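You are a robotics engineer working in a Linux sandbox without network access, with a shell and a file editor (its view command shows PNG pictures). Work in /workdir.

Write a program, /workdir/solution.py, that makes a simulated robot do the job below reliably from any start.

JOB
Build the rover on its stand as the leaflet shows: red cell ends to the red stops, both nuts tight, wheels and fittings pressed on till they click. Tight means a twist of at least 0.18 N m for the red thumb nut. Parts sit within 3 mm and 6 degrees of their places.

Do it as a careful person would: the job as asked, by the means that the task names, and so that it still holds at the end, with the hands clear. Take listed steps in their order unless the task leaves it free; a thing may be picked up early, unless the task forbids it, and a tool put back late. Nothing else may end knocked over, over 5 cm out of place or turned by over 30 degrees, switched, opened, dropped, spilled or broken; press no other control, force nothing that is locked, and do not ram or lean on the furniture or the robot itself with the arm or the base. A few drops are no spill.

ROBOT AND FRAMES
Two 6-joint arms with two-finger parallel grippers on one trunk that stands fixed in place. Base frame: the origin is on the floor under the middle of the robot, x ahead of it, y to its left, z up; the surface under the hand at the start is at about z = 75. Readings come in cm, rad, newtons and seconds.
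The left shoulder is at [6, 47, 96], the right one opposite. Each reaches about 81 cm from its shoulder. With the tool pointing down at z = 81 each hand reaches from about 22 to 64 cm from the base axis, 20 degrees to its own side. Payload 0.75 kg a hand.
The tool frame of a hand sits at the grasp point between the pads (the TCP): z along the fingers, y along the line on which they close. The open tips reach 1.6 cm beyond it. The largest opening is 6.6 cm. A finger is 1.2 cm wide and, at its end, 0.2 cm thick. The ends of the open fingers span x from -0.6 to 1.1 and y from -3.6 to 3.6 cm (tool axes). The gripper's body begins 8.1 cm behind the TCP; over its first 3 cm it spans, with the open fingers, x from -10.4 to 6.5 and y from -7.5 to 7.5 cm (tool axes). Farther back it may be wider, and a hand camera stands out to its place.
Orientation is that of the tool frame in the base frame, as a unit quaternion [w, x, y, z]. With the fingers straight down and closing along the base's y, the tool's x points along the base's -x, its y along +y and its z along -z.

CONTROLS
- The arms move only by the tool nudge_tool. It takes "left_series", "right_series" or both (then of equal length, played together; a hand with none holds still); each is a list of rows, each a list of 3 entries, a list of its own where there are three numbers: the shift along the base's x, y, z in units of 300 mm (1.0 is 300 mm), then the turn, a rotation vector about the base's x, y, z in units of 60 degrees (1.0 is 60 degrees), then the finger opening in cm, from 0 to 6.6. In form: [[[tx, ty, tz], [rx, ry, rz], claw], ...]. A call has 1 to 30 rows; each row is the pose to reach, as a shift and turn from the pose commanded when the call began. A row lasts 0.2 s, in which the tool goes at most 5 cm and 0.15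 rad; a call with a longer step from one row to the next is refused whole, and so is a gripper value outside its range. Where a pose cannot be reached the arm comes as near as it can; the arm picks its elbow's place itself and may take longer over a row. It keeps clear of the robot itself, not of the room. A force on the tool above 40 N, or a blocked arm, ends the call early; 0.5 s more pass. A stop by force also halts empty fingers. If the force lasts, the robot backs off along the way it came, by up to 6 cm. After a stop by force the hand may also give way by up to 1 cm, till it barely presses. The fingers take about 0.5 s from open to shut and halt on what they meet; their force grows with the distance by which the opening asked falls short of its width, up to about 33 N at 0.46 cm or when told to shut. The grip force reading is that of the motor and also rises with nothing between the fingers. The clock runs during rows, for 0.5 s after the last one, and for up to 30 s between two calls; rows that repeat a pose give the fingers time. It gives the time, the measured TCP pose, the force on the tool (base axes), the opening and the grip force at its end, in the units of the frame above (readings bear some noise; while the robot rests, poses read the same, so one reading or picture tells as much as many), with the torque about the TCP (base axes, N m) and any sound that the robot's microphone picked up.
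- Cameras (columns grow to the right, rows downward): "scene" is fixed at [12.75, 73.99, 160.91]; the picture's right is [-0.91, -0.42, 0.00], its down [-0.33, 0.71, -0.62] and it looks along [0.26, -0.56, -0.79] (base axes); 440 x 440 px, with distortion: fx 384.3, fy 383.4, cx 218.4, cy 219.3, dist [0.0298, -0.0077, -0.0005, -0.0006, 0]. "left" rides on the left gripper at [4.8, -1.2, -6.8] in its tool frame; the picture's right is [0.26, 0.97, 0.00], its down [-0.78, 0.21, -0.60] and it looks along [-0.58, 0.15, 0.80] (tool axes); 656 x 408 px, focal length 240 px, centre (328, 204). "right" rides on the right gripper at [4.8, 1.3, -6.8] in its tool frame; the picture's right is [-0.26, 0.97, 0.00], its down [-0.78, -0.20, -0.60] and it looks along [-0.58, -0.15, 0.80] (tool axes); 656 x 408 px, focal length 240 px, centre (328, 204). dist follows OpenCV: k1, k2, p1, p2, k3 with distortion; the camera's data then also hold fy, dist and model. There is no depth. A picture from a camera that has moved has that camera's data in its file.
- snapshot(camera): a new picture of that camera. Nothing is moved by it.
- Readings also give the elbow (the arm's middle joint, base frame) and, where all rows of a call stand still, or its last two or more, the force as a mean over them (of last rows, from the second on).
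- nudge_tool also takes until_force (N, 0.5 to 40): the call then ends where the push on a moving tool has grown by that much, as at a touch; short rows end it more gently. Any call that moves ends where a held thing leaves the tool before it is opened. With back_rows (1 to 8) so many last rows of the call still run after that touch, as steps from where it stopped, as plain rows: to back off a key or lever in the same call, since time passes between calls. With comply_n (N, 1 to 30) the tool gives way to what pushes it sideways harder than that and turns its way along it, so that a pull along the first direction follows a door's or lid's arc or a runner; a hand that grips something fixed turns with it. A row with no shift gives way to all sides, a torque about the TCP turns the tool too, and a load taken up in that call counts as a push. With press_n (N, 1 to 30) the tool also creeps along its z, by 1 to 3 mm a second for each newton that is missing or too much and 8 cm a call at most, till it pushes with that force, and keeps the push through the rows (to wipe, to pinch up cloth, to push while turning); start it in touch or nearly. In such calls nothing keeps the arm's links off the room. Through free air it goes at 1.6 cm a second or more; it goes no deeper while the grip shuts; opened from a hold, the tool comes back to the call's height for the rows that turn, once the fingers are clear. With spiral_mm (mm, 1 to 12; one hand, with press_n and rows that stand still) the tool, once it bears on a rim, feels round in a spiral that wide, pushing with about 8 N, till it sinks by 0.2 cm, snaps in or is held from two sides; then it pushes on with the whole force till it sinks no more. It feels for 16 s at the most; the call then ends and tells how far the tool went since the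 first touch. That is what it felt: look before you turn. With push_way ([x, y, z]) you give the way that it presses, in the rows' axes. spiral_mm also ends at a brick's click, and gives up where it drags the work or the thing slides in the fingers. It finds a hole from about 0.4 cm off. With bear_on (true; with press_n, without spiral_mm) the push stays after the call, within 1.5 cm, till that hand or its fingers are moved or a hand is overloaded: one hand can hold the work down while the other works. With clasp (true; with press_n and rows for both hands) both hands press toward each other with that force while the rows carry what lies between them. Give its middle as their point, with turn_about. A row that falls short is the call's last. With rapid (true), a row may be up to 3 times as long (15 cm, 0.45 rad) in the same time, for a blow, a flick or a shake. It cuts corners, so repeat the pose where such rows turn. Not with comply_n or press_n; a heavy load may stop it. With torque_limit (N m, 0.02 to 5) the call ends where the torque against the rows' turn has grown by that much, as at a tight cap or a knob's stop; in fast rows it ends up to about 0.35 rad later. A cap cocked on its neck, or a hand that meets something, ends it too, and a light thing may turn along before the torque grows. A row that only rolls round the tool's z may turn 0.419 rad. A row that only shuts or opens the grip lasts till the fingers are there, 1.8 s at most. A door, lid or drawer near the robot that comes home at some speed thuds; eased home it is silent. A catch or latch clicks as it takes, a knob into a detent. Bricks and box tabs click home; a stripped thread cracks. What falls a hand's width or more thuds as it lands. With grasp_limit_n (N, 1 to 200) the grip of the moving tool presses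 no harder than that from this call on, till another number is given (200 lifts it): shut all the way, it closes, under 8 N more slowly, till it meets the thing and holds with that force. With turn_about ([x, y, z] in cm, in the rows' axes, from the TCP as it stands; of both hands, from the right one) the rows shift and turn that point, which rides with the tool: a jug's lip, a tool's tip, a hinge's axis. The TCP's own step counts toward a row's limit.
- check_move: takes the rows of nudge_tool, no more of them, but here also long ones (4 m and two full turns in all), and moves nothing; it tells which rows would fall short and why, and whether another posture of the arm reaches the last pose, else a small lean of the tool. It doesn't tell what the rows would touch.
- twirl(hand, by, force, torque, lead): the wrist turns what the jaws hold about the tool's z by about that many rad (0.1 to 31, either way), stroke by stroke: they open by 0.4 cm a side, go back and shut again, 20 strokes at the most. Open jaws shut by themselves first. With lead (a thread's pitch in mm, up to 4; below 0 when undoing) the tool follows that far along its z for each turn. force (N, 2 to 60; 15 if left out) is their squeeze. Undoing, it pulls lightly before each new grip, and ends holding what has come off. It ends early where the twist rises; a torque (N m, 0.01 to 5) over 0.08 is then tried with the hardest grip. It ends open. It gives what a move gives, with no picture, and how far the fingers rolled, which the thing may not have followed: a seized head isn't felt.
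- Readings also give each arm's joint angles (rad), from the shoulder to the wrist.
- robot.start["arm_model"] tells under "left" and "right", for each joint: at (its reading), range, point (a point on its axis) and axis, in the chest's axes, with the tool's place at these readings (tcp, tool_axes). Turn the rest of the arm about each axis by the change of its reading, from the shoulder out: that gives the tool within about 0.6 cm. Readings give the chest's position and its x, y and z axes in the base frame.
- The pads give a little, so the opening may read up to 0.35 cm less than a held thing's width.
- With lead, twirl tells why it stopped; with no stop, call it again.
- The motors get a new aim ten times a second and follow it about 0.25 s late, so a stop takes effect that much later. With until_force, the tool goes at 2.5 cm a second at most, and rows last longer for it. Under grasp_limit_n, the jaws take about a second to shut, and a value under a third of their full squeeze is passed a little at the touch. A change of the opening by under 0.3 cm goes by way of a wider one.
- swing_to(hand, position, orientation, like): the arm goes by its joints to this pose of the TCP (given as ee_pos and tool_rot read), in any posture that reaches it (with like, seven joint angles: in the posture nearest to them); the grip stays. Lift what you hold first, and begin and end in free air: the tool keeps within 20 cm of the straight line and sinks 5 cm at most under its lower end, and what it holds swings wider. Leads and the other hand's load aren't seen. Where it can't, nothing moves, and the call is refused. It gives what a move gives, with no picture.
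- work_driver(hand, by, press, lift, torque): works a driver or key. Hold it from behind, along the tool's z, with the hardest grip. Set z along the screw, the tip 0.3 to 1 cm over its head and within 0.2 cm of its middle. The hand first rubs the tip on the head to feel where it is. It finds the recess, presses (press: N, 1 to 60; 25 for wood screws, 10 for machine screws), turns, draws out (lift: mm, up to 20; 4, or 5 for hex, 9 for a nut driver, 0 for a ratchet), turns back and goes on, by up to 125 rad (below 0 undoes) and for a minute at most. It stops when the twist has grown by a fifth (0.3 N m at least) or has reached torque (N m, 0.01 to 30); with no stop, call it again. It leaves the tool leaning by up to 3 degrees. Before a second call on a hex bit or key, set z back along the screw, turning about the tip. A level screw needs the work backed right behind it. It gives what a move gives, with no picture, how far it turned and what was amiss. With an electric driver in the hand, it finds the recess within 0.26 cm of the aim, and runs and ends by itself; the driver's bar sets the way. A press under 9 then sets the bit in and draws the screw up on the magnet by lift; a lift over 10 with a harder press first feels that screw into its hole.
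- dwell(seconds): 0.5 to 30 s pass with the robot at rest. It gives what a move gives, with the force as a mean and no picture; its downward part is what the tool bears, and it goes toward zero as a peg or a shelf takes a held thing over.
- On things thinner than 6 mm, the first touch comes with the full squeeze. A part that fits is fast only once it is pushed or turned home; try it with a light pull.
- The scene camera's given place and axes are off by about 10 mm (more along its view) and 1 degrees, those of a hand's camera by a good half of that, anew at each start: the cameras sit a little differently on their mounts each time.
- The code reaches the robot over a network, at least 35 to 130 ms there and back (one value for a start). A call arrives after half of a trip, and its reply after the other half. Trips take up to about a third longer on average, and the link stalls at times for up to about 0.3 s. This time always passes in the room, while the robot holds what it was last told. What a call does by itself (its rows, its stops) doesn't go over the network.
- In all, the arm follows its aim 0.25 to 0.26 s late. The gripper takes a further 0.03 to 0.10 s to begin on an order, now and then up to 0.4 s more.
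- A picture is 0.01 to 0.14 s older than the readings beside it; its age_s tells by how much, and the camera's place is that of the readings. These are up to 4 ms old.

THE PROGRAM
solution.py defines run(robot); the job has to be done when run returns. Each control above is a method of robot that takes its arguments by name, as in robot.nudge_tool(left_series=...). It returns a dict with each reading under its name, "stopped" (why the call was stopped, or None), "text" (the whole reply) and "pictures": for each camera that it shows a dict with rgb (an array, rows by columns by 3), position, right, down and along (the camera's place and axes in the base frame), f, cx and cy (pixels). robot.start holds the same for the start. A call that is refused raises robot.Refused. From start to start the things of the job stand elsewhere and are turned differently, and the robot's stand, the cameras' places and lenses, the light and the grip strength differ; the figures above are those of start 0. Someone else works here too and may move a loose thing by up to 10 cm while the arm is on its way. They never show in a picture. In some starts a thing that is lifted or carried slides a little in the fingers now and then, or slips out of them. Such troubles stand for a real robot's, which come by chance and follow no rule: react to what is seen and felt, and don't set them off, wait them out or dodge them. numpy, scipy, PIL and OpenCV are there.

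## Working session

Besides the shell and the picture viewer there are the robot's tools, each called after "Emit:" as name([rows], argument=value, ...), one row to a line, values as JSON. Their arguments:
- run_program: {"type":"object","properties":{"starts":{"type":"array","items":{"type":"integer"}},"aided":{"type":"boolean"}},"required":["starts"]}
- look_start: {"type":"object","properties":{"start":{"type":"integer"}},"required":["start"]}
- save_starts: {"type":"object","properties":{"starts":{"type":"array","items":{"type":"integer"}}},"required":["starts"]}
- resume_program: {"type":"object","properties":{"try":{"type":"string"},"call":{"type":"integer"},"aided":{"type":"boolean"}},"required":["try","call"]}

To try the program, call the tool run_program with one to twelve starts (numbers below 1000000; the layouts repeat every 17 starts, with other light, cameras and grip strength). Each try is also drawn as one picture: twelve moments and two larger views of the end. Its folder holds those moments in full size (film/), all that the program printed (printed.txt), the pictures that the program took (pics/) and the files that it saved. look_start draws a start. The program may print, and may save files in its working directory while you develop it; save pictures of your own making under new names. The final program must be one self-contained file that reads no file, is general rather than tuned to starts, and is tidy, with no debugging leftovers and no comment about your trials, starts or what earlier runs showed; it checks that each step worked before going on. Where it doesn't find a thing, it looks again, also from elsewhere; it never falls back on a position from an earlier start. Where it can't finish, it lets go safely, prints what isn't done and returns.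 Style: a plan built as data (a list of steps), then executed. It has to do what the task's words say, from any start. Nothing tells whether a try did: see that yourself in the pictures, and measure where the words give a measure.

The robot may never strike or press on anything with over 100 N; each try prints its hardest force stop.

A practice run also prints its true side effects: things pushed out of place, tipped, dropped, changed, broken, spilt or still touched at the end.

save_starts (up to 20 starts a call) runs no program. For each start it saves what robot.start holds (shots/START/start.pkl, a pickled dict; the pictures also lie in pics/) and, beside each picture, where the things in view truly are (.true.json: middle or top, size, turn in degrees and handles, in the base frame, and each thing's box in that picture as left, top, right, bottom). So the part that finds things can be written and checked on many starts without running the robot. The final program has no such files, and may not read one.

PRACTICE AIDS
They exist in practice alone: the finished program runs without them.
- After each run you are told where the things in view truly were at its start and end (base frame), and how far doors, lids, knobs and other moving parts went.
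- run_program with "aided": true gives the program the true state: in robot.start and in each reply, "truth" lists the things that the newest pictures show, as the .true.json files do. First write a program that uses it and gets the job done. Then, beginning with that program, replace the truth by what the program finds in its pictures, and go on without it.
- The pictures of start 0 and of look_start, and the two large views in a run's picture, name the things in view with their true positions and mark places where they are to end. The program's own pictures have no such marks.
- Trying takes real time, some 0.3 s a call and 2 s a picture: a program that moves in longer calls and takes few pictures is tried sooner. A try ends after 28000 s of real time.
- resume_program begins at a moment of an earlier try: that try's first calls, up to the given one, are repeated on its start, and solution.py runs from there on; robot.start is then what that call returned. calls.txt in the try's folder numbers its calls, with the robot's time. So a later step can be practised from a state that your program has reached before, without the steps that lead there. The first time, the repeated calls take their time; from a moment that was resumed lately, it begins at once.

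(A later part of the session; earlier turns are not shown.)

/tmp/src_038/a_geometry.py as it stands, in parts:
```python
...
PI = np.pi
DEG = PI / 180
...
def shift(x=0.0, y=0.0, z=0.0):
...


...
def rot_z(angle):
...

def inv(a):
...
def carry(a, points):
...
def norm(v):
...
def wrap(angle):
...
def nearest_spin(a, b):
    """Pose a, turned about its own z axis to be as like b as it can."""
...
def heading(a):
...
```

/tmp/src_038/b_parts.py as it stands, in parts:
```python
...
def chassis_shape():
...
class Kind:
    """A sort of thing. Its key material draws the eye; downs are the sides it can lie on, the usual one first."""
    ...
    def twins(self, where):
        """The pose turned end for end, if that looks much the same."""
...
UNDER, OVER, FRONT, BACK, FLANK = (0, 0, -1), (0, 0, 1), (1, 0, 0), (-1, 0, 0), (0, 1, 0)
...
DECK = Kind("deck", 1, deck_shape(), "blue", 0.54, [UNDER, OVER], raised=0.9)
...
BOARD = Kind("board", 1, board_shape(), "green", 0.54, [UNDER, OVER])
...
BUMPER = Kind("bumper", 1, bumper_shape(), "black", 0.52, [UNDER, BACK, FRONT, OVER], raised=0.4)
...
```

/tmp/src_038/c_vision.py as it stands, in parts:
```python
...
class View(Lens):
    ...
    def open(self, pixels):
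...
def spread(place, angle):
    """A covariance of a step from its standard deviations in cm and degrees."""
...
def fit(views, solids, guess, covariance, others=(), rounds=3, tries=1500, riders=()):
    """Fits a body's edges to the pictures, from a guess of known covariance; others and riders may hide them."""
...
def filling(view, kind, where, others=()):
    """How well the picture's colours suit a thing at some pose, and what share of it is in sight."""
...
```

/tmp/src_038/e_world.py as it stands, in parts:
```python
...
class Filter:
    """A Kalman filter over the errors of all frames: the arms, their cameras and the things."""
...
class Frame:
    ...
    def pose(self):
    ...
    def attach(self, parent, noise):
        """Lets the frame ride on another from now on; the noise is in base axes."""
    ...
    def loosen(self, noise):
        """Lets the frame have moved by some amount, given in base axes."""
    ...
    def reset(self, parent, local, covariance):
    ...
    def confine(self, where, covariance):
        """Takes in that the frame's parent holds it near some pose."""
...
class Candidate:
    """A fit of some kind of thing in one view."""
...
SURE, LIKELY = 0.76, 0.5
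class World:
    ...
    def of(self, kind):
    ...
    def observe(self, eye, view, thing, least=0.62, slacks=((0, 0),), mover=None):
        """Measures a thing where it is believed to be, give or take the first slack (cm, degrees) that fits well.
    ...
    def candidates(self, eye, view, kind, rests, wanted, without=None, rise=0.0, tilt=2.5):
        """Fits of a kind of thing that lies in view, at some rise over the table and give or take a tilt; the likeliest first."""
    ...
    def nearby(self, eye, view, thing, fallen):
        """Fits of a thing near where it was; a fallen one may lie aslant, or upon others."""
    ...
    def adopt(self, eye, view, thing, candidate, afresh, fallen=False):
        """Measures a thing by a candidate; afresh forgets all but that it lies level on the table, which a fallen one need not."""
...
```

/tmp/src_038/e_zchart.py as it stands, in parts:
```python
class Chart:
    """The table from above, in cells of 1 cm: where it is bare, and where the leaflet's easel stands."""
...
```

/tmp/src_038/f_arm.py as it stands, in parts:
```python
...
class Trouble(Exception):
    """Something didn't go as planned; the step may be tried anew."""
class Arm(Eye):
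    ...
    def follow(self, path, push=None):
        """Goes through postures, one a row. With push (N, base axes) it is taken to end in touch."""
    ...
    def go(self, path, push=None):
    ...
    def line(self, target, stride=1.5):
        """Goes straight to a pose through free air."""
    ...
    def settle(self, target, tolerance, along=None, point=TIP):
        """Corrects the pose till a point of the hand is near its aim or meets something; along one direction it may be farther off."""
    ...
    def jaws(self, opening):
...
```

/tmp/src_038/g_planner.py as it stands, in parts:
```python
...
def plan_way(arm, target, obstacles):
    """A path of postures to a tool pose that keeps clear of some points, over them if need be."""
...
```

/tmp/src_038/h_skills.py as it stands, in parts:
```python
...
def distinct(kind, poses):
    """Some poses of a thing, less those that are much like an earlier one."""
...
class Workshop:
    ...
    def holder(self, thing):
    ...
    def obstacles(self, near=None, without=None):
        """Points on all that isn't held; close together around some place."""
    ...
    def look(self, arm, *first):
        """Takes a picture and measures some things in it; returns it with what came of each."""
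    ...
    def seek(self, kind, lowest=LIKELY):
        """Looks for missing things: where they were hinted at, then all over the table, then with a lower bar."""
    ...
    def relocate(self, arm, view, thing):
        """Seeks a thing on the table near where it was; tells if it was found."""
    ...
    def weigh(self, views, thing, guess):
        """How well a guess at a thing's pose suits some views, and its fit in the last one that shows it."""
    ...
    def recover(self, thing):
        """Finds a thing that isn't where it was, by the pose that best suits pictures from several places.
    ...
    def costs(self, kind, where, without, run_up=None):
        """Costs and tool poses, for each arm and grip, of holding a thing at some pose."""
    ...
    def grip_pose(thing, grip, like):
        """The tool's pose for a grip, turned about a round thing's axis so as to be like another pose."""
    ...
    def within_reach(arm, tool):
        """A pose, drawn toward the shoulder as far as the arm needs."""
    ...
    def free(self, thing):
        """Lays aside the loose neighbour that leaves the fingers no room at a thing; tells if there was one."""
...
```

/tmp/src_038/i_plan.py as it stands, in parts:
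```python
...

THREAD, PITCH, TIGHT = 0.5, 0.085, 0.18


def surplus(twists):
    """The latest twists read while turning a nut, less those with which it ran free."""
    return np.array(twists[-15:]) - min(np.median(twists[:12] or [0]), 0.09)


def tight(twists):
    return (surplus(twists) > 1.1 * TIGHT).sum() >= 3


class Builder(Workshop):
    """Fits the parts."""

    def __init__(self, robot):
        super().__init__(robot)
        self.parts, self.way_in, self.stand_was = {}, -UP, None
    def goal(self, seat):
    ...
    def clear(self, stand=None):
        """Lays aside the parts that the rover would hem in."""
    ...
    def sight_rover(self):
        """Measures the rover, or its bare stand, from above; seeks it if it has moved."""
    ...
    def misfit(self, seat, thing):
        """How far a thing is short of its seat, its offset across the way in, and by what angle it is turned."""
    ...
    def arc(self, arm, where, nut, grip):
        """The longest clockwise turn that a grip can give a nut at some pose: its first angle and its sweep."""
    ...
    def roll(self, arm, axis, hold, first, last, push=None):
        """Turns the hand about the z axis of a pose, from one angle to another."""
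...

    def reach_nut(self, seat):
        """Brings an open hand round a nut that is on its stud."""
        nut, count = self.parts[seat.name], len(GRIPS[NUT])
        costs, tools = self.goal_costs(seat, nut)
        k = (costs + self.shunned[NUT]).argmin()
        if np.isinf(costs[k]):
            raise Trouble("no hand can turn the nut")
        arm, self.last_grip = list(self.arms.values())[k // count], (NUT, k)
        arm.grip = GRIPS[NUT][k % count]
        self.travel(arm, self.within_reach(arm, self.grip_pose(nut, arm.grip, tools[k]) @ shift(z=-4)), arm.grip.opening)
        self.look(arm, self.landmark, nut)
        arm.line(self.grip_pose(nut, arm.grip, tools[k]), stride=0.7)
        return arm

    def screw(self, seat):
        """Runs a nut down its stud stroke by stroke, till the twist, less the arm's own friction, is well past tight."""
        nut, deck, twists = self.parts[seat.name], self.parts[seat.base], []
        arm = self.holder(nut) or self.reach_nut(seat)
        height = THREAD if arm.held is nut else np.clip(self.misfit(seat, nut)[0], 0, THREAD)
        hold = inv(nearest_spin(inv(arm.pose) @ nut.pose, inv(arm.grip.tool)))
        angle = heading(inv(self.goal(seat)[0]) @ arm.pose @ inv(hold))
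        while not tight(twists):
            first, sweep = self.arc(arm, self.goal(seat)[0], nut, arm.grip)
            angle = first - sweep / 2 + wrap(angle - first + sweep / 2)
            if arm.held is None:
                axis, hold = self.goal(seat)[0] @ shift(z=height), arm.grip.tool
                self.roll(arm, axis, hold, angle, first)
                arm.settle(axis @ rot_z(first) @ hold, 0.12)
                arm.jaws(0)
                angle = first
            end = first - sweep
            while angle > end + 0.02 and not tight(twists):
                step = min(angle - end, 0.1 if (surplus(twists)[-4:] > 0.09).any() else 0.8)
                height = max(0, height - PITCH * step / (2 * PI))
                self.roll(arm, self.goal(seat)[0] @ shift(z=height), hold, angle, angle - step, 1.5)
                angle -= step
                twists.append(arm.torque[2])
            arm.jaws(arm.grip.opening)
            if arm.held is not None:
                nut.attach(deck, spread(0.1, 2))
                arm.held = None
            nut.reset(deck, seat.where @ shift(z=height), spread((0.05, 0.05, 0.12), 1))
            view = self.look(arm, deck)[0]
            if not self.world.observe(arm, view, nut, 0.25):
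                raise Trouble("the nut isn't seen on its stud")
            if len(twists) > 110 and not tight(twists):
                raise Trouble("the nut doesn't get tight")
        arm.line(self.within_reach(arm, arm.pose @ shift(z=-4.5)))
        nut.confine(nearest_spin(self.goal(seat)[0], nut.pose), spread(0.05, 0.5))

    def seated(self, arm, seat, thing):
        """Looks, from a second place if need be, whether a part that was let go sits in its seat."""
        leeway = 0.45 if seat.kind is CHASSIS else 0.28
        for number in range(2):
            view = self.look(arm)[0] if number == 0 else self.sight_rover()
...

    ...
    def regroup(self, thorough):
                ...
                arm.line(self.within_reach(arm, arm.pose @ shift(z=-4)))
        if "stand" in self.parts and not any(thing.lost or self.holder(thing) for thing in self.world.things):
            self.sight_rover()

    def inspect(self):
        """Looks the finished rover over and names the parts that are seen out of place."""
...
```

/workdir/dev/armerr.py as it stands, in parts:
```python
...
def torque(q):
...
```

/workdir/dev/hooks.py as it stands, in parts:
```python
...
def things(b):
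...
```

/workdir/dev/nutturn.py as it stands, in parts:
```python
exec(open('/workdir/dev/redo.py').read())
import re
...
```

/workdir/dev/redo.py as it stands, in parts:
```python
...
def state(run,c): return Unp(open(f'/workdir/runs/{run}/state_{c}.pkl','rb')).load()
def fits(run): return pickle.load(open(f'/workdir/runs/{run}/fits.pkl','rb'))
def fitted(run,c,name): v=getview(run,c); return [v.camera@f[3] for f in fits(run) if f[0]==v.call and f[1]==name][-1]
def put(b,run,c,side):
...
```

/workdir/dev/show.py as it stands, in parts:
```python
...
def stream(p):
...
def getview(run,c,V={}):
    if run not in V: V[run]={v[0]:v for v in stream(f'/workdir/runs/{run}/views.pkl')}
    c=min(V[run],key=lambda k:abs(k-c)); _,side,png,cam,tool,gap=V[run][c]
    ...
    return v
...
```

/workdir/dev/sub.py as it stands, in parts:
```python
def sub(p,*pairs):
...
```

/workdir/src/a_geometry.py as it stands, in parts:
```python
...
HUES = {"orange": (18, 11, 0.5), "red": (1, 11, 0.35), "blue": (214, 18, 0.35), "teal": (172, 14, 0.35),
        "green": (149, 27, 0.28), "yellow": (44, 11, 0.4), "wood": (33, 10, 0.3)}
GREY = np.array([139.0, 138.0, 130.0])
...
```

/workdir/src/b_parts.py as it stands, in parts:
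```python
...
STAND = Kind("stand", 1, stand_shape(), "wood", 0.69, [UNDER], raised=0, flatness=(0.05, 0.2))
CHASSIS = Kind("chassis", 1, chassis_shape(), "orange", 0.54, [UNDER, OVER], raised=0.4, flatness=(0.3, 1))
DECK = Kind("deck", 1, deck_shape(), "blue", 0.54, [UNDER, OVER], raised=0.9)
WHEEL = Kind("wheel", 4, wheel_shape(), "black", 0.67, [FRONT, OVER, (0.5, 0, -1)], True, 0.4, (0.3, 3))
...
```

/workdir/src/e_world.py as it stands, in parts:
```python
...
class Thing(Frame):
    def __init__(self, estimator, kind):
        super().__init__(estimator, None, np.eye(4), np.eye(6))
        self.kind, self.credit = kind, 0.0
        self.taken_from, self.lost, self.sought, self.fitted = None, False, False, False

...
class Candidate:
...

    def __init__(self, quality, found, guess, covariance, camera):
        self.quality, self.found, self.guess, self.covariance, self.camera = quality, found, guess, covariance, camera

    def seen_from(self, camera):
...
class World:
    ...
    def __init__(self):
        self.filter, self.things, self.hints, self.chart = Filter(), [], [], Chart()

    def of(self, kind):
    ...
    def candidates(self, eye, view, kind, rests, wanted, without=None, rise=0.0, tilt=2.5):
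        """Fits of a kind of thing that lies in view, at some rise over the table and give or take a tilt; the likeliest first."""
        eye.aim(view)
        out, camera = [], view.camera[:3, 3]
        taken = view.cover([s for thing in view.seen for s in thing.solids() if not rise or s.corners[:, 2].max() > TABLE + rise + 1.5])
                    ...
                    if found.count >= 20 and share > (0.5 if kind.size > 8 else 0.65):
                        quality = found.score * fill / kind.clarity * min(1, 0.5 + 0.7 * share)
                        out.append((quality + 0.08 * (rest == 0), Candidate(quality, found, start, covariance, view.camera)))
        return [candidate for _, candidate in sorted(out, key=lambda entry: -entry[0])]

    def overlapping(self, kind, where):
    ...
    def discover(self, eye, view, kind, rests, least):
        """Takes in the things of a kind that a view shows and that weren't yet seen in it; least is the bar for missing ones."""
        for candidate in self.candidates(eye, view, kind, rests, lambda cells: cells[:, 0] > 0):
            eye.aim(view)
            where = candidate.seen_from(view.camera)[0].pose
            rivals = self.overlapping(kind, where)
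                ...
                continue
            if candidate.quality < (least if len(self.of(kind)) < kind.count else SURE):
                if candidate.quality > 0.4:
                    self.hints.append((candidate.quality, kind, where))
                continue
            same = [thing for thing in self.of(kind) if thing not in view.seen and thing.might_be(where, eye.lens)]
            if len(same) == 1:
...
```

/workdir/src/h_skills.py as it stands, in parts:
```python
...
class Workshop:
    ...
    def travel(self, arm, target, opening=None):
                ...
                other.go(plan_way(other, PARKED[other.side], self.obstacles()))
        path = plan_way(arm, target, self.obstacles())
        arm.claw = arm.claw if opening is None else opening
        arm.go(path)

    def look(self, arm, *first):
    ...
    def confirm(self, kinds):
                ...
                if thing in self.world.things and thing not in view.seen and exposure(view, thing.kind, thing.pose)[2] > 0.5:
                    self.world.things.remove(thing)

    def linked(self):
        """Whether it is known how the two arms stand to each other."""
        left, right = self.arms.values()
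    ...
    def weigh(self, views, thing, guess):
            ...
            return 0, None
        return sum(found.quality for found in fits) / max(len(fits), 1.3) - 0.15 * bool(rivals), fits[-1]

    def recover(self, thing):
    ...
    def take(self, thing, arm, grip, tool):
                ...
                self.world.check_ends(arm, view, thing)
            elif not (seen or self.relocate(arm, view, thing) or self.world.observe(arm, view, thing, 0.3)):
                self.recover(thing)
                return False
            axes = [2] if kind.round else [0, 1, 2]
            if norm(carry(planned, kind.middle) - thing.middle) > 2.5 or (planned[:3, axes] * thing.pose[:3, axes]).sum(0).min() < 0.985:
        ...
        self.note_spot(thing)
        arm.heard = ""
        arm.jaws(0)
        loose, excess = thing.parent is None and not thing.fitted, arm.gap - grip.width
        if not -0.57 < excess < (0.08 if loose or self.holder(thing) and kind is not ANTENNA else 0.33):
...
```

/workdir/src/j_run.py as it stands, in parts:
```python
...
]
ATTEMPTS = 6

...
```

```bash
cd /workdir; cat dev/sub.py; cat > /tmp/e1.py <<'E'
exec(open('/workdir/dev/sub.py').read())
sub('a_geometry', '"green": (149, 27, 0.28)', '"green": (158, 36, 0.28)')
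sub('b_parts', 'CHASSIS = Kind("chassis", 1, chassis_shape(), "orange", 0.54, [UNDER, OVER]', 'CHASSIS = Kind("chassis", 1, chassis_shape(), "orange", 0.54, [UNDER]')
sub('b_parts', '"blue", 0.54, [UNDER, OVER], raised=0.9)', '"blue", 0.54, [UNDER], raised=0.9)')
sub('e_world', '''        self.kind, self.credit = kind, 0.0
''', '''        self.kind, self.credit, self.false_alarms = kind, 0.0, 0
''')
sub('e_world', '''at some rise over the table and give or take a tilt; the likeliest first."""''', '''at some rise over the table and give or take a tilt; the likeliest first.

        A thing that lies on an unusual side has to fit better than one that doesn't."""''')
sub('e_world', '''                        quality = found.score * fill / kind.clarity * min(1, 0.5 + 0.7 * share)
                        out.append((quality + 0.08 * (rest == 0), Candidate(quality, found, start, covariance, view.camera)))
        return [candidate for _, candidate in sorted(out, key=lambda entry: -entry[0])]
''', '''                        quality = found.score * fill / kind.clarity * min(1, 0.5 + 0.7 * share) - 0.13 * (rest > 0)
                        out.append(Candidate(quality, found, start, covariance, view.camera))
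        return sorted(out, key=lambda candidate: -candidate.quality)
''')
sub('h_skills', '''        path = plan_way(arm, target, self.obstacles())
        arm.claw = arm.claw if opening is None else opening
        arm.go(path)
''', '''        for _ in range(3):
            path = plan_way(arm, target, self.obstacles())
            arm.claw = arm.claw if opening is None else opening
            stopped = arm.follow(path)
            if not stopped:
                return
            if "out of reach" not in stopped:
                break
        raise Trouble(f"the {arm.side} arm stopped: {stopped}")
''')
sub('h_skills', '''            elif not (seen or self.relocate(arm, view, thing) or self.world.observe(arm, view, thing, 0.3)):
                self.recover(thing)
                return False
''', '''            elif not (seen or self.relocate(arm, view, thing) or self.world.observe(arm, view, thing, 0.3 / (1 + thing.false_alarms))):
                self.recover(thing)
                thing.false_alarms = (thing.false_alarms + 1) * (norm(carry(planned, kind.middle) - thing.middle) < 0.7)
                return False
''')
sub('h_skills', '''        arm.heard = ""
        arm.jaws(0)
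''', '''        arm.heard, thing.false_alarms = "", 0
        arm.jaws(0)
''')
sub('h_skills', '''        return sum(found.quality for found in fits) / max(len(fits), 1.3) - 0.15 * bool(rivals), fits[-1]
''', '''        aslant = not kind.round and max(rest[2, :3] @ fits[-1].found.pose[2, :3] for rest in kind.rests) < np.cos(14 * DEG)
        return sum(found.quality for found in fits) / max(len(fits), 1.3) - 0.15 * bool(rivals) - 0.06 * aslant, fits[-1]
''')
sub('i_plan', '''THREAD, PITCH, TIGHT = 0.5, 0.085, 0.18


def surplus(twists):
    """The latest twists read while turning a nut, less those with which it ran free."""
    return np.array(twists[-15:]) - min(np.median(twists[:12] or [0]), 0.09)


def tight(twists):
    return (surplus(twists) > 1.1 * TIGHT).sum() >= 3
''', '''THREAD, PITCH, TIGHT = 0.5, 0.085, 0.18


class Thread:
    """A nut's way down its stud: its height, the twists with which it ran free, and the surplus twists of each grip in which it stalled."""

    def __init__(self, height):
        self.height, self.free, self.bites = height, [], []

    def surplus(self, twist):
        return twist - min(np.median(self.free[:12] or [twist]), 0.09)

    @property
    def tight(self):
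        twists = np.concatenate([[], *self.bites])
        return len(self.bites) >= 2 and (twists > 1.1 * TIGHT).sum() >= 3 or len(self.bites) >= 5 and twists.max() > TIGHT
''')
sub('i_plan', '''        self.look(arm, self.landmark, nut)
        arm.line(self.grip_pose(nut, arm.grip, tools[k]), stride=0.7)
        return arm
''', '''        self.sight_nut(arm, nut)
        arm.line(self.grip_pose(nut, arm.grip, tools[k]), stride=0.7)
        return arm

    def stroke(self, arm, seat, thread, hold, angle, end):
        """Turns a gripped nut from one angle toward another, but only a little past a stall; returns the angle reached."""
        bite, astray = [], False
        for count in itertools.count():
            if angle < end + 0.02 or len(bite) > 3 or astray:
                break
            if count > 10 and not bite:
                thread.bites.clear()
            step = min(angle - end, 0.14 if bite or thread.bites else 0.35 if thread.height < 0.012 else 0.8)
            thread.height = max(0, thread.height - PITCH * step / (2 * PI))
            axis = self.goal(seat)[0] @ shift(z=thread.height)
            self.roll(arm, axis, hold, angle, angle - step, 1.5)
            angle, twist = angle - step, arm.torque[2]
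            astray = norm((inv(axis) @ arm.pose @ inv(hold))[:2, 3]) > 0.45
            if bite or thread.surplus(twist) > 0.09 or astray and thread.height < 0.012:
                bite.append(thread.surplus(twist))
            else:
                thread.free.append(twist)
        thread.bites += [bite] * bool(bite)
        return angle
''')
sub('i_plan', '''    def reach_nut(self, seat):
''', '''    def sight_nut(self, arm, nut):
        """Measures the rover, which may have slid, and a nut on its stud."""
        view = self.look(arm)[0]
        if self.world.observe(arm, view, self.landmark, 0.58, [(0, 0), ((0.45, 0.45, 0.1), (1, 1, 3.5))], self.parts["stand"]) is False:
            raise Trouble("the rover has shifted")
        return self.world.observe(arm, view, nut, 0.25)

    def reach_nut(self, seat):
''')
s=open('/workdir/src/i_plan.py').read()
a=s.index('    def screw(self, seat):'); b=s.index('    def seated(')
s=s[:a]+'''    def screw(self, seat):
        """Runs a nut down its stud stroke by stroke, till in grip after grip the twist, less the arm's own friction, is past tight."""
        nut, deck = self.parts[seat.name], self.parts[seat.base]
        arm = self.holder(nut) or self.reach_nut(seat)
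        thread = Thread(THREAD if arm.held is nut else np.clip(self.misfit(seat, nut)[0], 0, THREAD))
        hold = inv(nearest_spin(inv(arm.pose) @ nut.pose, inv(arm.grip.tool)))
        angle = heading(inv(self.goal(seat)[0]) @ arm.pose @ inv(hold))
        while not thread.tight:
            if len(thread.bites) > 8 or len(thread.free) > 130:
                raise Trouble("the nut doesn't get tight")
            first, sweep = self.arc(arm, self.goal(seat)[0], nut, arm.grip)
            angle = first - sweep / 2 + wrap(angle - first + sweep / 2)
            if arm.held is None:
                axis, hold = self.goal(seat)[0] @ shift(z=thread.height), arm.grip.tool
                start = angle if thread.bites and first - sweep + 0.8 < angle < first else first
                self.roll(arm, axis, hold, angle, start)
                arm.settle(axis @ rot_z(start) @ hold, 0.12)
                arm.jaws(0)
                angle = start
            if arm.gap < 2 or sweep < 0.3:
                raise Trouble("the fingers can't turn the nut")
            angle = self.stroke(arm, seat, thread, hold, angle, first - sweep)
            arm.jaws(arm.grip.opening)
            if arm.held is not None:
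                nut.attach(deck, spread(0.1, 2))
                arm.held = None
            nut.reset(deck, seat.where @ shift(z=thread.height), spread((0.05, 0.05, 0.12), 1))
            if thread.bites:
                self.parts["stand"].loosen(spread((0.08, 0.08, 0.005), (0.02, 0.02, 0.8)))
            if not self.sight_nut(arm, nut):
                raise Trouble("the nut isn't seen on its stud")
        arm.line(self.within_reach(arm, arm.pose @ shift(z=-4.5)))
        nut.confine(nearest_spin(self.goal(seat)[0], nut.pose), spread(0.05, 0.5))

'''+s[b:]
open('/workdir/src/i_plan.py','w').write(s)
sub('i_plan', '''for thing in self.world.things):
            self.sight_rover()
''', '''for thing in self.world.things):
            self.parts["stand"].loosen(spread((0.3, 0.3, 0.01), (0.05, 0.05, 2)))
            self.sight_rover()
''')
sub('j_run', 'ATTEMPTS = 6', 'ATTEMPTS = 8')
E
python /tmp/e1.py; cat dev/stub.py | head -120; cat dev/t1.py; cat dev/build.py
```

```text
def sub(p,*pairs):
    p='/workdir/src/'+p+'.py' if '.' not in p else p; s=open(p).read()
    for a,b in zip(pairs[::2],pairs[1::2]):
        assert s.count(a)==1,(p,a,s.count(a)); s=s.replace(a,b)
    open(p,'w').write(s)
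# kinematic stand-in with perfect sight, for catching slips in the code and the planning
import runpy,sys,os,pickle,numpy as np,time
D='/tmp/stub'+sys.argv[1]*sys.argv[1].isdigit(); os.makedirs(D,exist_ok=True); os.chdir(D)
G={'__name__':'sol'}; exec(compile(open('/workdir/solution.py').read(),'solution.py','exec'),G); globals().update({k:v for k,v in G.items() if k[:2]!='__'})
class Robot:
    class Refused(Exception): pass
    def __init__(s,n):
        s.start=pickle.load(open(f'/workdir/shots/{n}/start.pkl','rb')); s.r={k:v for k,v in s.start.items()}; s.r['text']=''; s.r['stopped']=None; s.n=0; s.rows=0; s.pics=0
        s.T={k:Linkage(k).tool(np.delete(s.r[k+'_joint angles'],2)) for k in ('left','right')}
    def nudge_tool(s,**kw):
        for side in s.T:
            rows=kw.get(side+'_series')
            if not rows: continue
            assert len(rows)<=30; last=s.T[side]
            for p,w,c in rows:
                T=moved(s.T[side],np.r_[np.array(p)*30,np.array(w)*PI/3]); d=step_between(last,T); assert norm(d[:3])<=5 and (norm(d[3:])<=.15 or norm(d[:3])<1e-6 and norm(d[3:])<.419),d; last=T
            s.T[side]=T; q=Linkage(side).joints(T); s.r[side+'_joint angles']=list(np.insert(q,2,0)); s.r[side+'_ee_pos']=list(T[:3,3])
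            s.r[side+'_finger_gap']=c if c>0 else s.width
            s.r['time_s']+=len(rows)*.2+.6
        return dict(s.r)
    def snapshot(s,camera): s.pics+=1; return dict(s.r)
    def __getattr__(s,k): return lambda **kw: dict(s.r)
Arm.PLAY=Arm.PLAY_PER_CM=np.zeros(6); Arm.SAG=np.zeros(6); Arm.STIFFNESS=np.ones(6)*1e9
class V: pass
_e=exposure; G['exposure']=lambda v,*a:(0,0,0) if isinstance(v,V) else _e(v,*a); Workshop.linked=lambda s:True
def snap(s): s.robot.snapshot(camera=s.side); return V()
Arm.snapshot=snap; Eye.calibrate=lambda s,v:1; World.observe=World.track=lambda *a,**k:True; World.check_ends=lambda *a:None; World.discover=lambda *a:None
_take=Workshop.take
def take(s,thing,arm,grip,tool): R.width=grip.width-.1; return _take(s,thing,arm,grip,tool)
Workshop.take=take
_roll=Builder.roll; twist=[0]
def roll(s,arm,axis,hold,a,b,push=None):
    _roll(s,arm,axis,hold,a,b,push); twist[0]+=(a-b) if push else 0; arm.torque=np.array([0,0,.3 if twist[0]>37 else .05])
Builder.roll=roll
_screw=Builder.screw
def screw(s,*a): twist[0]=0; return _screw(s,*a)
Builder.screw=screw
_bear=Builder.press_home
def ph(s,arm,seat,aside): arm.heard+=' snap'; return _bear(s,arm,seat,aside)
Builder.press_home=ph; Chart.add=lambda *a:None; Eye.aim=lambda *a:None
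def survey(s):
    import glob
    F=sorted(glob.glob(f'/workdir/runs/*_start{n}/state_*.pkl'),key=lambda f:(-int(f.split('/')[3][:3]),int(f.split('_')[-1][:-4])))
    if n>33:
        old=Unpickler(open([f for f in F if not f.endswith('_0.pkl')][0],'rb')).load(); s.world.chart=old.world.chart
        L=[(t.kind.name,t.pose,t.credit) for t in old.world.things]
        for k in s.arms: s.arms[k].tool.offsets=old.arms[k].tool.offsets; s.arms[k].tool.adjust(np.zeros(12))
    else: s.world.chart.__dict__.update(pickle.load(open(f'/workdir/dev/sv/chart{n}.pkl','rb'))); L=pickle.load(open(f'/workdir/dev/sv/sv{n}.pkl','rb'))[0]
    for name,where,credit in L:
        k=[k for k in KIT if k.name==name][0]; t=Thing(s.world.filter,k); t.local=where; t.credit=credit; s.world.things.append(t)
    for k in KIT:
        for t in sorted(s.world.of(k),key=lambda t:-t.credit)[k.count:]: s.world.things.remove(t)
PLAN[0]=(PLAN[0][0],survey,[])
PLAN[:]=[(a,getattr(Builder,f.__name__,f) if f is not survey else f,c) for a,f,c in PLAN]
for n in map(int,sys.argv[1:]):
    R=Robot(n if n<34 else 17+n%17); t=time.time(); G['run'](R); print(n,'sim %.0fs pics %d cpu %.0fs'%(R.r['time_s'],R.pics,time.time()-t))
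def attempt(builder, name, action, arguments):
    try:
        action(builder, *arguments); return True
    except (Trouble, builder.robot.Refused) as trouble:
        say('TROUBLE', name, trouble, ' < '.join(f.name for f in traceback.extract_tb(trouble.__traceback__)[:0:-1] if f.name != 'new')); print('[%d] %s: %s' % (DEV['calls'], name, str(trouble)[:70]))
        DEV['troubles'] = DEV.get('troubles', 0) + 1
        if DEV['troubles'] > 14: raise RuntimeError('too many troubles')
        return False
def run(robot):
    b = begin(robot)
    try:
        for b.step in range(getattr(b, 'step', 0), len(PLAN)):
            step = PLAN[b.step]; save_state(b, step[0]); DEV['quiet'] = b.step == 0
            if not carry_out(b, step): print('FAILED', step[0]); break
            if b.step == 0: things(b)
        else: print('BUILT')
        carry_out(b, ("park", Builder.park, []))
    except Exception:
        say(traceback.format_exc()[-1500:]); print('CRASH', traceback.format_exc()[-200:])
    finish()
# usage: build.py [tail.py [run_folder call]]
import sys,glob,base64,zlib
s=''.join(open(f).read() for f in sorted(glob.glob('/workdir/src/*.py')))
if len(sys.argv)>1:
    res='None' if len(sys.argv)<3 else repr((int(sys.argv[3]),base64.b64encode(zlib.compress(open(f'/workdir/runs/{sys.argv[2]}/state_{sys.argv[3]}.pkl','rb').read())).decode()))
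    s+='\nRESUME = '+res+'\n'+open('/workdir/dev/hooks.py').read()+open(sys.argv[1]).read()
compile(s,'solution.py','exec'); open('/workdir/solution.py','w').write(s)
```

```bash
cd /workdir; python dev/build.py dev/t1.py; head -5 dev/tools.py | cut -c1-200; ls runs/038_start117/state_* | tr '\n' ' '; cat > /tmp/q3.py <<'E'
import sys; sys.argv=['x']; __name__='m'
exec(open('/workdir/dev/redo.py').read())
run='038_start108'; b=state(run,839); t=b.world.of(BOARD)[0]
for c in (841,843,845):
    v=getview(run,c); w=fitted(run,c,'board'); f=fit([v],BOARD.solids,w,spread(0.2,2)); print(c,'board %.2f'%(f.score*filling(v,BOARD,f.pose)[0]/BOARD.clarity))
run='038_start103'; b=state(run,28)
b.world.things=[t for t in b.world.things if t.kind is not BUMPER]
V={v[0]:v[1] for v in stream(f'/workdir/runs/{run}/views.pkl')}
for c in [c for c in V if 18<c<=28 or 348<c<355 or 369<c<377]:
    arm,v=put(b,run,c,V[c])
    print(c,V[c],['%.2f %s z%.1f'%(k.quality,carry(k.found.pose,BUMPER.middle).round(0),k.found.pose[2,2]) for k in b.world.candidates(arm,v,BUMPER,range(4),lambda c:c[:,0]>0)[:2]])
E
timeout 250 python /tmp/q3.py
```

```text
import sys,glob,pickle,json,os,time
for _f in sorted(glob.glob('/workdir/src/*.py')): exec(compile(open(_f).read(),_f,'exec'),globals())
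np.set_printoptions(precision=2,suppress=True,linewidth=170)
def campose(p): return pose(p['position'],Rotation.from_matrix(np.array([p['right'],p['down'],p['along']]).T).as_matrix())
def draw(view,solids,others=(),scale=2,crop=None,text='',raw=False,ev=True):
runs/038_start117/state_0.pkl runs/038_start117/state_119.pkl runs/038_start117/state_150.pkl runs/038_start117/state_183.pkl runs/038_start117/state_22.pkl runs/038_start117/state_224.pkl runs/038_start117/state_24.pkl runs/038_start117/state_279.pkl runs/038_start117/state_305.pkl runs/038_start117/state_54.pkl runs/038_start117/state_89.pkl 841 board 0.64
843 board 0.77
845 board 1.11
20 right ['0.52 [ 43. -12.  75.] z0.0', '0.49 [ 40. -13.  74.] z0.1']
22 right ['0.55 [ 56. -12.  76.] z0.1', '0.52 [ 55. -45.  75.] z-0.0']
24 left ['0.51 [74. 35. 77.] z-0.0', '0.34 [75. 44. 78.] z-0.1']
26 right ['0.76 [ 62. -23.  76.] z-1.0', '0.52 [ 62. -23.  77.] z1.0']
28 right ['0.45 [ 65. -32.  79.] z-1.0', '0.38 [ 56. -12.  75.] z-0.0']
350 right ['0.57 [ 64. -49.  72.] z0.1', '0.56 [ 63. -46.  75.] z-0.2']
352 right ['0.37 [ 65. -32.  78.] z-1.0', '0.37 [ 66. -29.  77.] z-1.0']
354 left ['0.46 [76. 40. 75.] z-0.1', '0.40 [74. 34. 77.] z1.0']
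370 right ['0.51 [ 61. -24.  77.] z1.0', '0.39 [ 62. -22.  76.] z1.0']
372 left ['0.56 [73. 31. 77.] z0.1', '0.47 [75. 35. 76.] z-0.0']
374 right ['0.39 [ 67. -34.  81.] z-1.0', '0.35 [ 66. -29.  78.] z1.0']
376 left ['0.46 [76. 38. 74.] z0.1', '0.40 [75. 45. 77.] z-0.1']
```

```bash
cd /workdir; timeout 280 python dev/stub.py 38 2>&1 | tail -5; grep -A14 "roll -20\|roll -8 " /tmp/stub38/log.txt | head -30 | cut -c1-100
```

```text
BUILT
38 sim 1109s pics 213 cpu 78s
[392 535s]   roll -20 twist -0.01 [-0.   -0.   -0.01]
[393 536s]   roll -8 twist -0.01 [-0.   -0.   -0.01]
[394 537s]   roll -8 twist -0.01 [-0.   -0.   -0.01]
[395 538s]   roll -8 twist -0.01 [-0.   -0.   -0.01]
[396 539s]   jaws left (3.75,) gap 3.75
[398 540s]   roll 0 twist -0.01 [-0.   -0.   -0.01]
[398 540s]   settled [-0.    0.    0.01] [ 0. -0. -0.] F [-0.9  0.2  0.4]
[399 541s]   jaws left (0,) gap 2.4499999999999997
[400 542s]   roll -8 twist -0.01 [-0.   -0.   -0.01]
[401 543s]   roll -8 twist -0.01 [-0.   -0.   -0.01]
[402 545s]   roll -8 twist -0.01 [-0.   -0.   -0.01]
[403 546s]   roll -8 twist -0.01 [-0.    0.   -0.01]
[404 547s]   jaws left (3.75,) gap 3.75
[406 548s] STATE fit the right nut rss 105 MB
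[406 548s] route nut [61.92 30.02 76.04] left grip 6 lean 12 relay None
[412 558s]   settled [ 0. -0.  0.] [-0. -0. -0.] F [-0.9  0.2  0.4]
[413 559s]   settled [ 0. -0.  0.] [-0. -0. -0.] F [-0.9  0.2  0.4]
[414 560s]   jaws left (0,) gap 2.4499999999999997
[421 566s]   settled [ 0.   -0.   -0.05] [-0. -0.  0.] F [-0.9  0.2  0.4]
[421 566s]   misfit 1.05 0.00 0.0 off seat [0.   0.   1.05] [-0. -0. -0.]
[422 567s]   bore [ 0. -0. -0.] [-0. -0. -0.] F [-0.9  0.2  0.4] gap 2.4499999999999997
[423 567s]   misfit 0.55 0.00 0.0 off seat [0.   0.   0.55] [-0. -0.  0.]
[424 568s]   bore [ 0. -0. -0.] [-0. -0. -0.] F [-0.9  0.2  0.4] gap 2.4499999999999997
[425 568s]   misfit 0.05 0.00 0.0 off seat [0.   0.   0.05] [-0. -0. -0.]
[425 568s] enter True
[425 568s] STATE tighten the right nut rss 105 MB
--
[512 752s]   roll -20 twist -0.01 [-0.   -0.   -0.01]
[513 753s]   roll -8 twist -0.01 [-0.   -0.   -0.01]
[514 754s]   roll -8 twist -0.01 [-0.   -0.   -0.01]
```

```bash
cd /workdir; cat > /tmp/e2.py <<'E'
exec(open('/workdir/dev/sub.py').read())
sub('e_world', '''the likeliest first.

        A thing that lies on an unusual side has to fit better than one that doesn't."""''', '''the likeliest first."""''')
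sub('e_world', '''                        quality = found.score * fill / kind.clarity * min(1, 0.5 + 0.7 * share) - 0.13 * (rest > 0)
                        out.append(Candidate(quality, found, start, covariance, view.camera))
        return sorted(out, key=lambda candidate: -candidate.quality)
''', '''                        quality = found.score * fill / kind.clarity * min(1, 0.5 + 0.7 * share)
                        out.append(Candidate(quality, found, start, covariance, view.camera, rest > 0))
        return sorted(out, key=lambda candidate: 0.08 * candidate.toppled - candidate.quality)
''')
sub('e_world', '''    def __init__(self, quality, found, guess, covariance, camera):
        self.quality, self.found, self.guess, self.covariance, self.camera = quality, found, guess, covariance, camera
''', '''    def __init__(self, quality, found, guess, covariance, camera, toppled=False):
        self.quality, self.found, self.guess, self.covariance, self.camera = quality, found, guess, covariance, camera
        self.toppled = toppled
''')
sub('e_world', '''        self.filter, self.things, self.hints, self.chart = Filter(), [], [], Chart()
''', '''        self.filter, self.chart = Filter(), Chart()
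        self.things, self.hints, self.vacant = [], [], []
''')
sub('e_world', '''that weren't yet seen in it; least is the bar for missing ones."""
''', '''that weren't yet seen in it; least is the bar for missing ones.

        The bar is higher for one that lies toppled, or where such a thing was looked for in vain."""
''')
sub('e_world', '''            if candidate.quality < (least if len(self.of(kind)) < kind.count else SURE):
                if candidate.quality > 0.4:
                    self.hints.append((candidate.quality, kind, where))
                continue
''', '''            doubted = candidate.toppled or any(other is kind and norm(place - carry(where, kind.middle)) < 4 for other, place in self.vacant)
            merit = candidate.quality - 0.2 * doubted
            if merit < (least if len(self.of(kind)) < kind.count else SURE):
                if merit > 0.4:
                    self.hints.append((merit, kind, where))
                continue
''')
sub('h_skills', '''        self.world.things.remove(thing)
        self.seek(kind, LIKELY if thing.sought else SURE)
''', '''        self.world.things.remove(thing)
        self.world.vacant.append((kind, thing.middle))
        self.seek(kind, LIKELY if thing.sought else SURE)
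''')
E
python /tmp/e2.py; python dev/build.py dev/t1.py
cat > /tmp/q4.py <<'E'
import sys; sys.argv=['x']; __name__='m'
exec(open('/workdir/dev/redo.py').read())
run='038_start117'; b=state(run,305); t=b.world.of(DECK)[0]; b.world.vacant=[]
V={v[0]:v[1] for v in stream(f'/workdir/runs/{run}/views.pkl')}
t.parent=None; t.local=pose((50,49,76))@rot_z(-1.2); views=[]; rated=[]
for c in [c for c in V if 319<c<=324]:
    arm,v=put(b,run,c,V[c]); views.append(v)
    fresh = sorted(b.world.nearby(arm, v, t, True), key=lambda candidate: -candidate.quality)
    guesses = distinct(DECK, [candidate.found.pose for candidate in [best for _, best in rated[:3]] + fresh])[:9]
    guesses += [twin for guess in guesses[:4] for twin in DECK.twins(guess)]
    rated = sorted(filter(lambda entry: entry[0], (b.weigh(views, t, guess) for guess in guesses)), key=lambda entry: -entry[0])
    for m,k in rated[:4]: print(c,'%.2f'%m,carry(k.found.pose,DECK.middle),k.found.pose[:3,0],k.found.pose[:3,2])
b.world.adopt(arm,v,t,rated[0][1],True,True); print(t.pose); print(b.costs(DECK,t.pose,t)[0].min())
E
timeout 250 python /tmp/q4.py; awk -F'[][ ]' '$2>=188 && $2<=204' runs/038_start108/log.txt | cut -c1-170 | grep -v "see " | head -40;  awk -F'[][ ]' '$2>=250 && $2<=259' runs/038_start108/log.txt | cut -c1-170 | head -20
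```

```text
322 0.76 [50.03 48.74 77.7 ] [-0.95 -0.32  0.01] [0.   0.01 1.  ]
322 0.76 [50.03 48.74 77.7 ] [-0.95 -0.32  0.01] [0.   0.01 1.  ]
322 0.27 [50.02 48.76 77.71] [ 0.95  0.33 -0.01] [0.   0.01 1.  ]
322 0.26 [50.02 48.76 77.75] [ 0.95  0.33 -0.01] [0.   0.02 1.  ]
324 0.99 [50.07 48.75 77.66] [-0.95 -0.32  0.  ] [-0.    0.01  1.  ]
324 0.96 [50.07 48.75 77.66] [-0.95 -0.32  0.  ] [0.   0.01 1.  ]
324 0.96 [50.07 48.75 77.66] [-0.95 -0.32  0.  ] [0.   0.01 1.  ]
324 0.38 [49.8  48.69 77.63] [-0.95 -0.31 -0.02] [-0.03  0.01  1.  ]
[[-0.95  0.32 -0.   50.07]
 [-0.32 -0.95  0.01 48.74]
 [ 0.    0.01  1.   76.2 ]
 [ 0.    0.    0.    1.  ]]
0.00016529473516629922
[188 332s]   bore [-0.13  0.19 -0.44] [ 0.6  0.6 -0.1] F [0.5 0.5 5.2] gap 2.38
[189 332s]   misfit 0.92 0.31 2.2 off seat [0.22 0.22 0.89] [ 2.1 -0.   0.4]
[190 336s]   rubbed 0.11 [-0.04  0.1   0.07] [0.2 0.1 0.3] F [ 5.  -2.8  3.1] gap 2.37
[191 336s]   misfit 0.79 0.24 3.8 off seat [0.24 0.09 0.74] [3.8 0.  0.8]
[192 337s]   bore [-0.09  0.19 -0.66] [0.6 0.6 0.3] F [-6.9  4.5  4.4] gap 2.37
[193 337s]   misfit 0.94 0.47 1.7 off seat [0.37 0.29 0.92] [ 1.6 -0.  -0.5]
[194 341s]   rubbed 0.11 [-0.04 -0.01  0.04] [0.1 0.  0.2] F [ 3.7 -1.6  2.8] gap 2.37
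[195 341s]   misfit 0.83 0.38 3.1 off seat [0.29 0.26 0.79] [3.  0.  0.8]
[196 345s]   rubbed 0.22 [-0.02 -0.2   0.08] [-0.1  0.2  0.2] F [ 4.5 -2.7  4.5] gap 2.37
[197 345s]   misfit 0.75 0.30 4.4 off seat [0.22 0.2  0.69] [ 4.4 -0.   0.1]
[197 345s] TROUBLE fit the front right motor a pose is out of reach postures < bear < rub < enter < insert < mount
[202 350s] TROUBLE fit the front right motor a pose is out of reach postures < line < approach < bring < mount
[251 408s]   see chassis True q0.88 sh0.57 n293 d [-0.05 -0.02 -0.  ] [-0.   0.  -0.1]
[251 408s]   see motor True q0.78 sh0.98 n102 d [ 0.25 -0.06  0.28] [ 0.6 -0.2 -0.5]
[251 408s]   misfit 0.01 0.11 0.4 off seat [0.08 0.07 0.02] [-0.4 -0.  -0.1]
[251 408s] SEATED front right motor True off seat [0.08 0.07 0.02] [-0.4 -0.  -0.1]
[251 408s] STATE fit the rear left motor rss 242 MB
[251 408s] route motor [ 42.6  -14.94  76.5 ] left grip 9 lean 36 relay None
[254 418s]   see motor True q1.12 sh1.00 n103 d [ 0.04 -0.43  0.02] [ 0.5 -1.1  0.8]
[256 420s]   see motor True q1.15 sh1.00 n125 d [-0.   -0.15 -0.1 ] [ 2.5 -1.   1.8]
[257 421s]   settled [-0.01  0.06  0.02] [0.2 0.1 0.2] F [-2.7  5.6  1.6]
[257 421s] TROUBLE fit the rear left motor a pose is out of reach postures < line < take < fetch < bring < mount
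[259 423s]   jaws left (3.39,) gap 3.39
```

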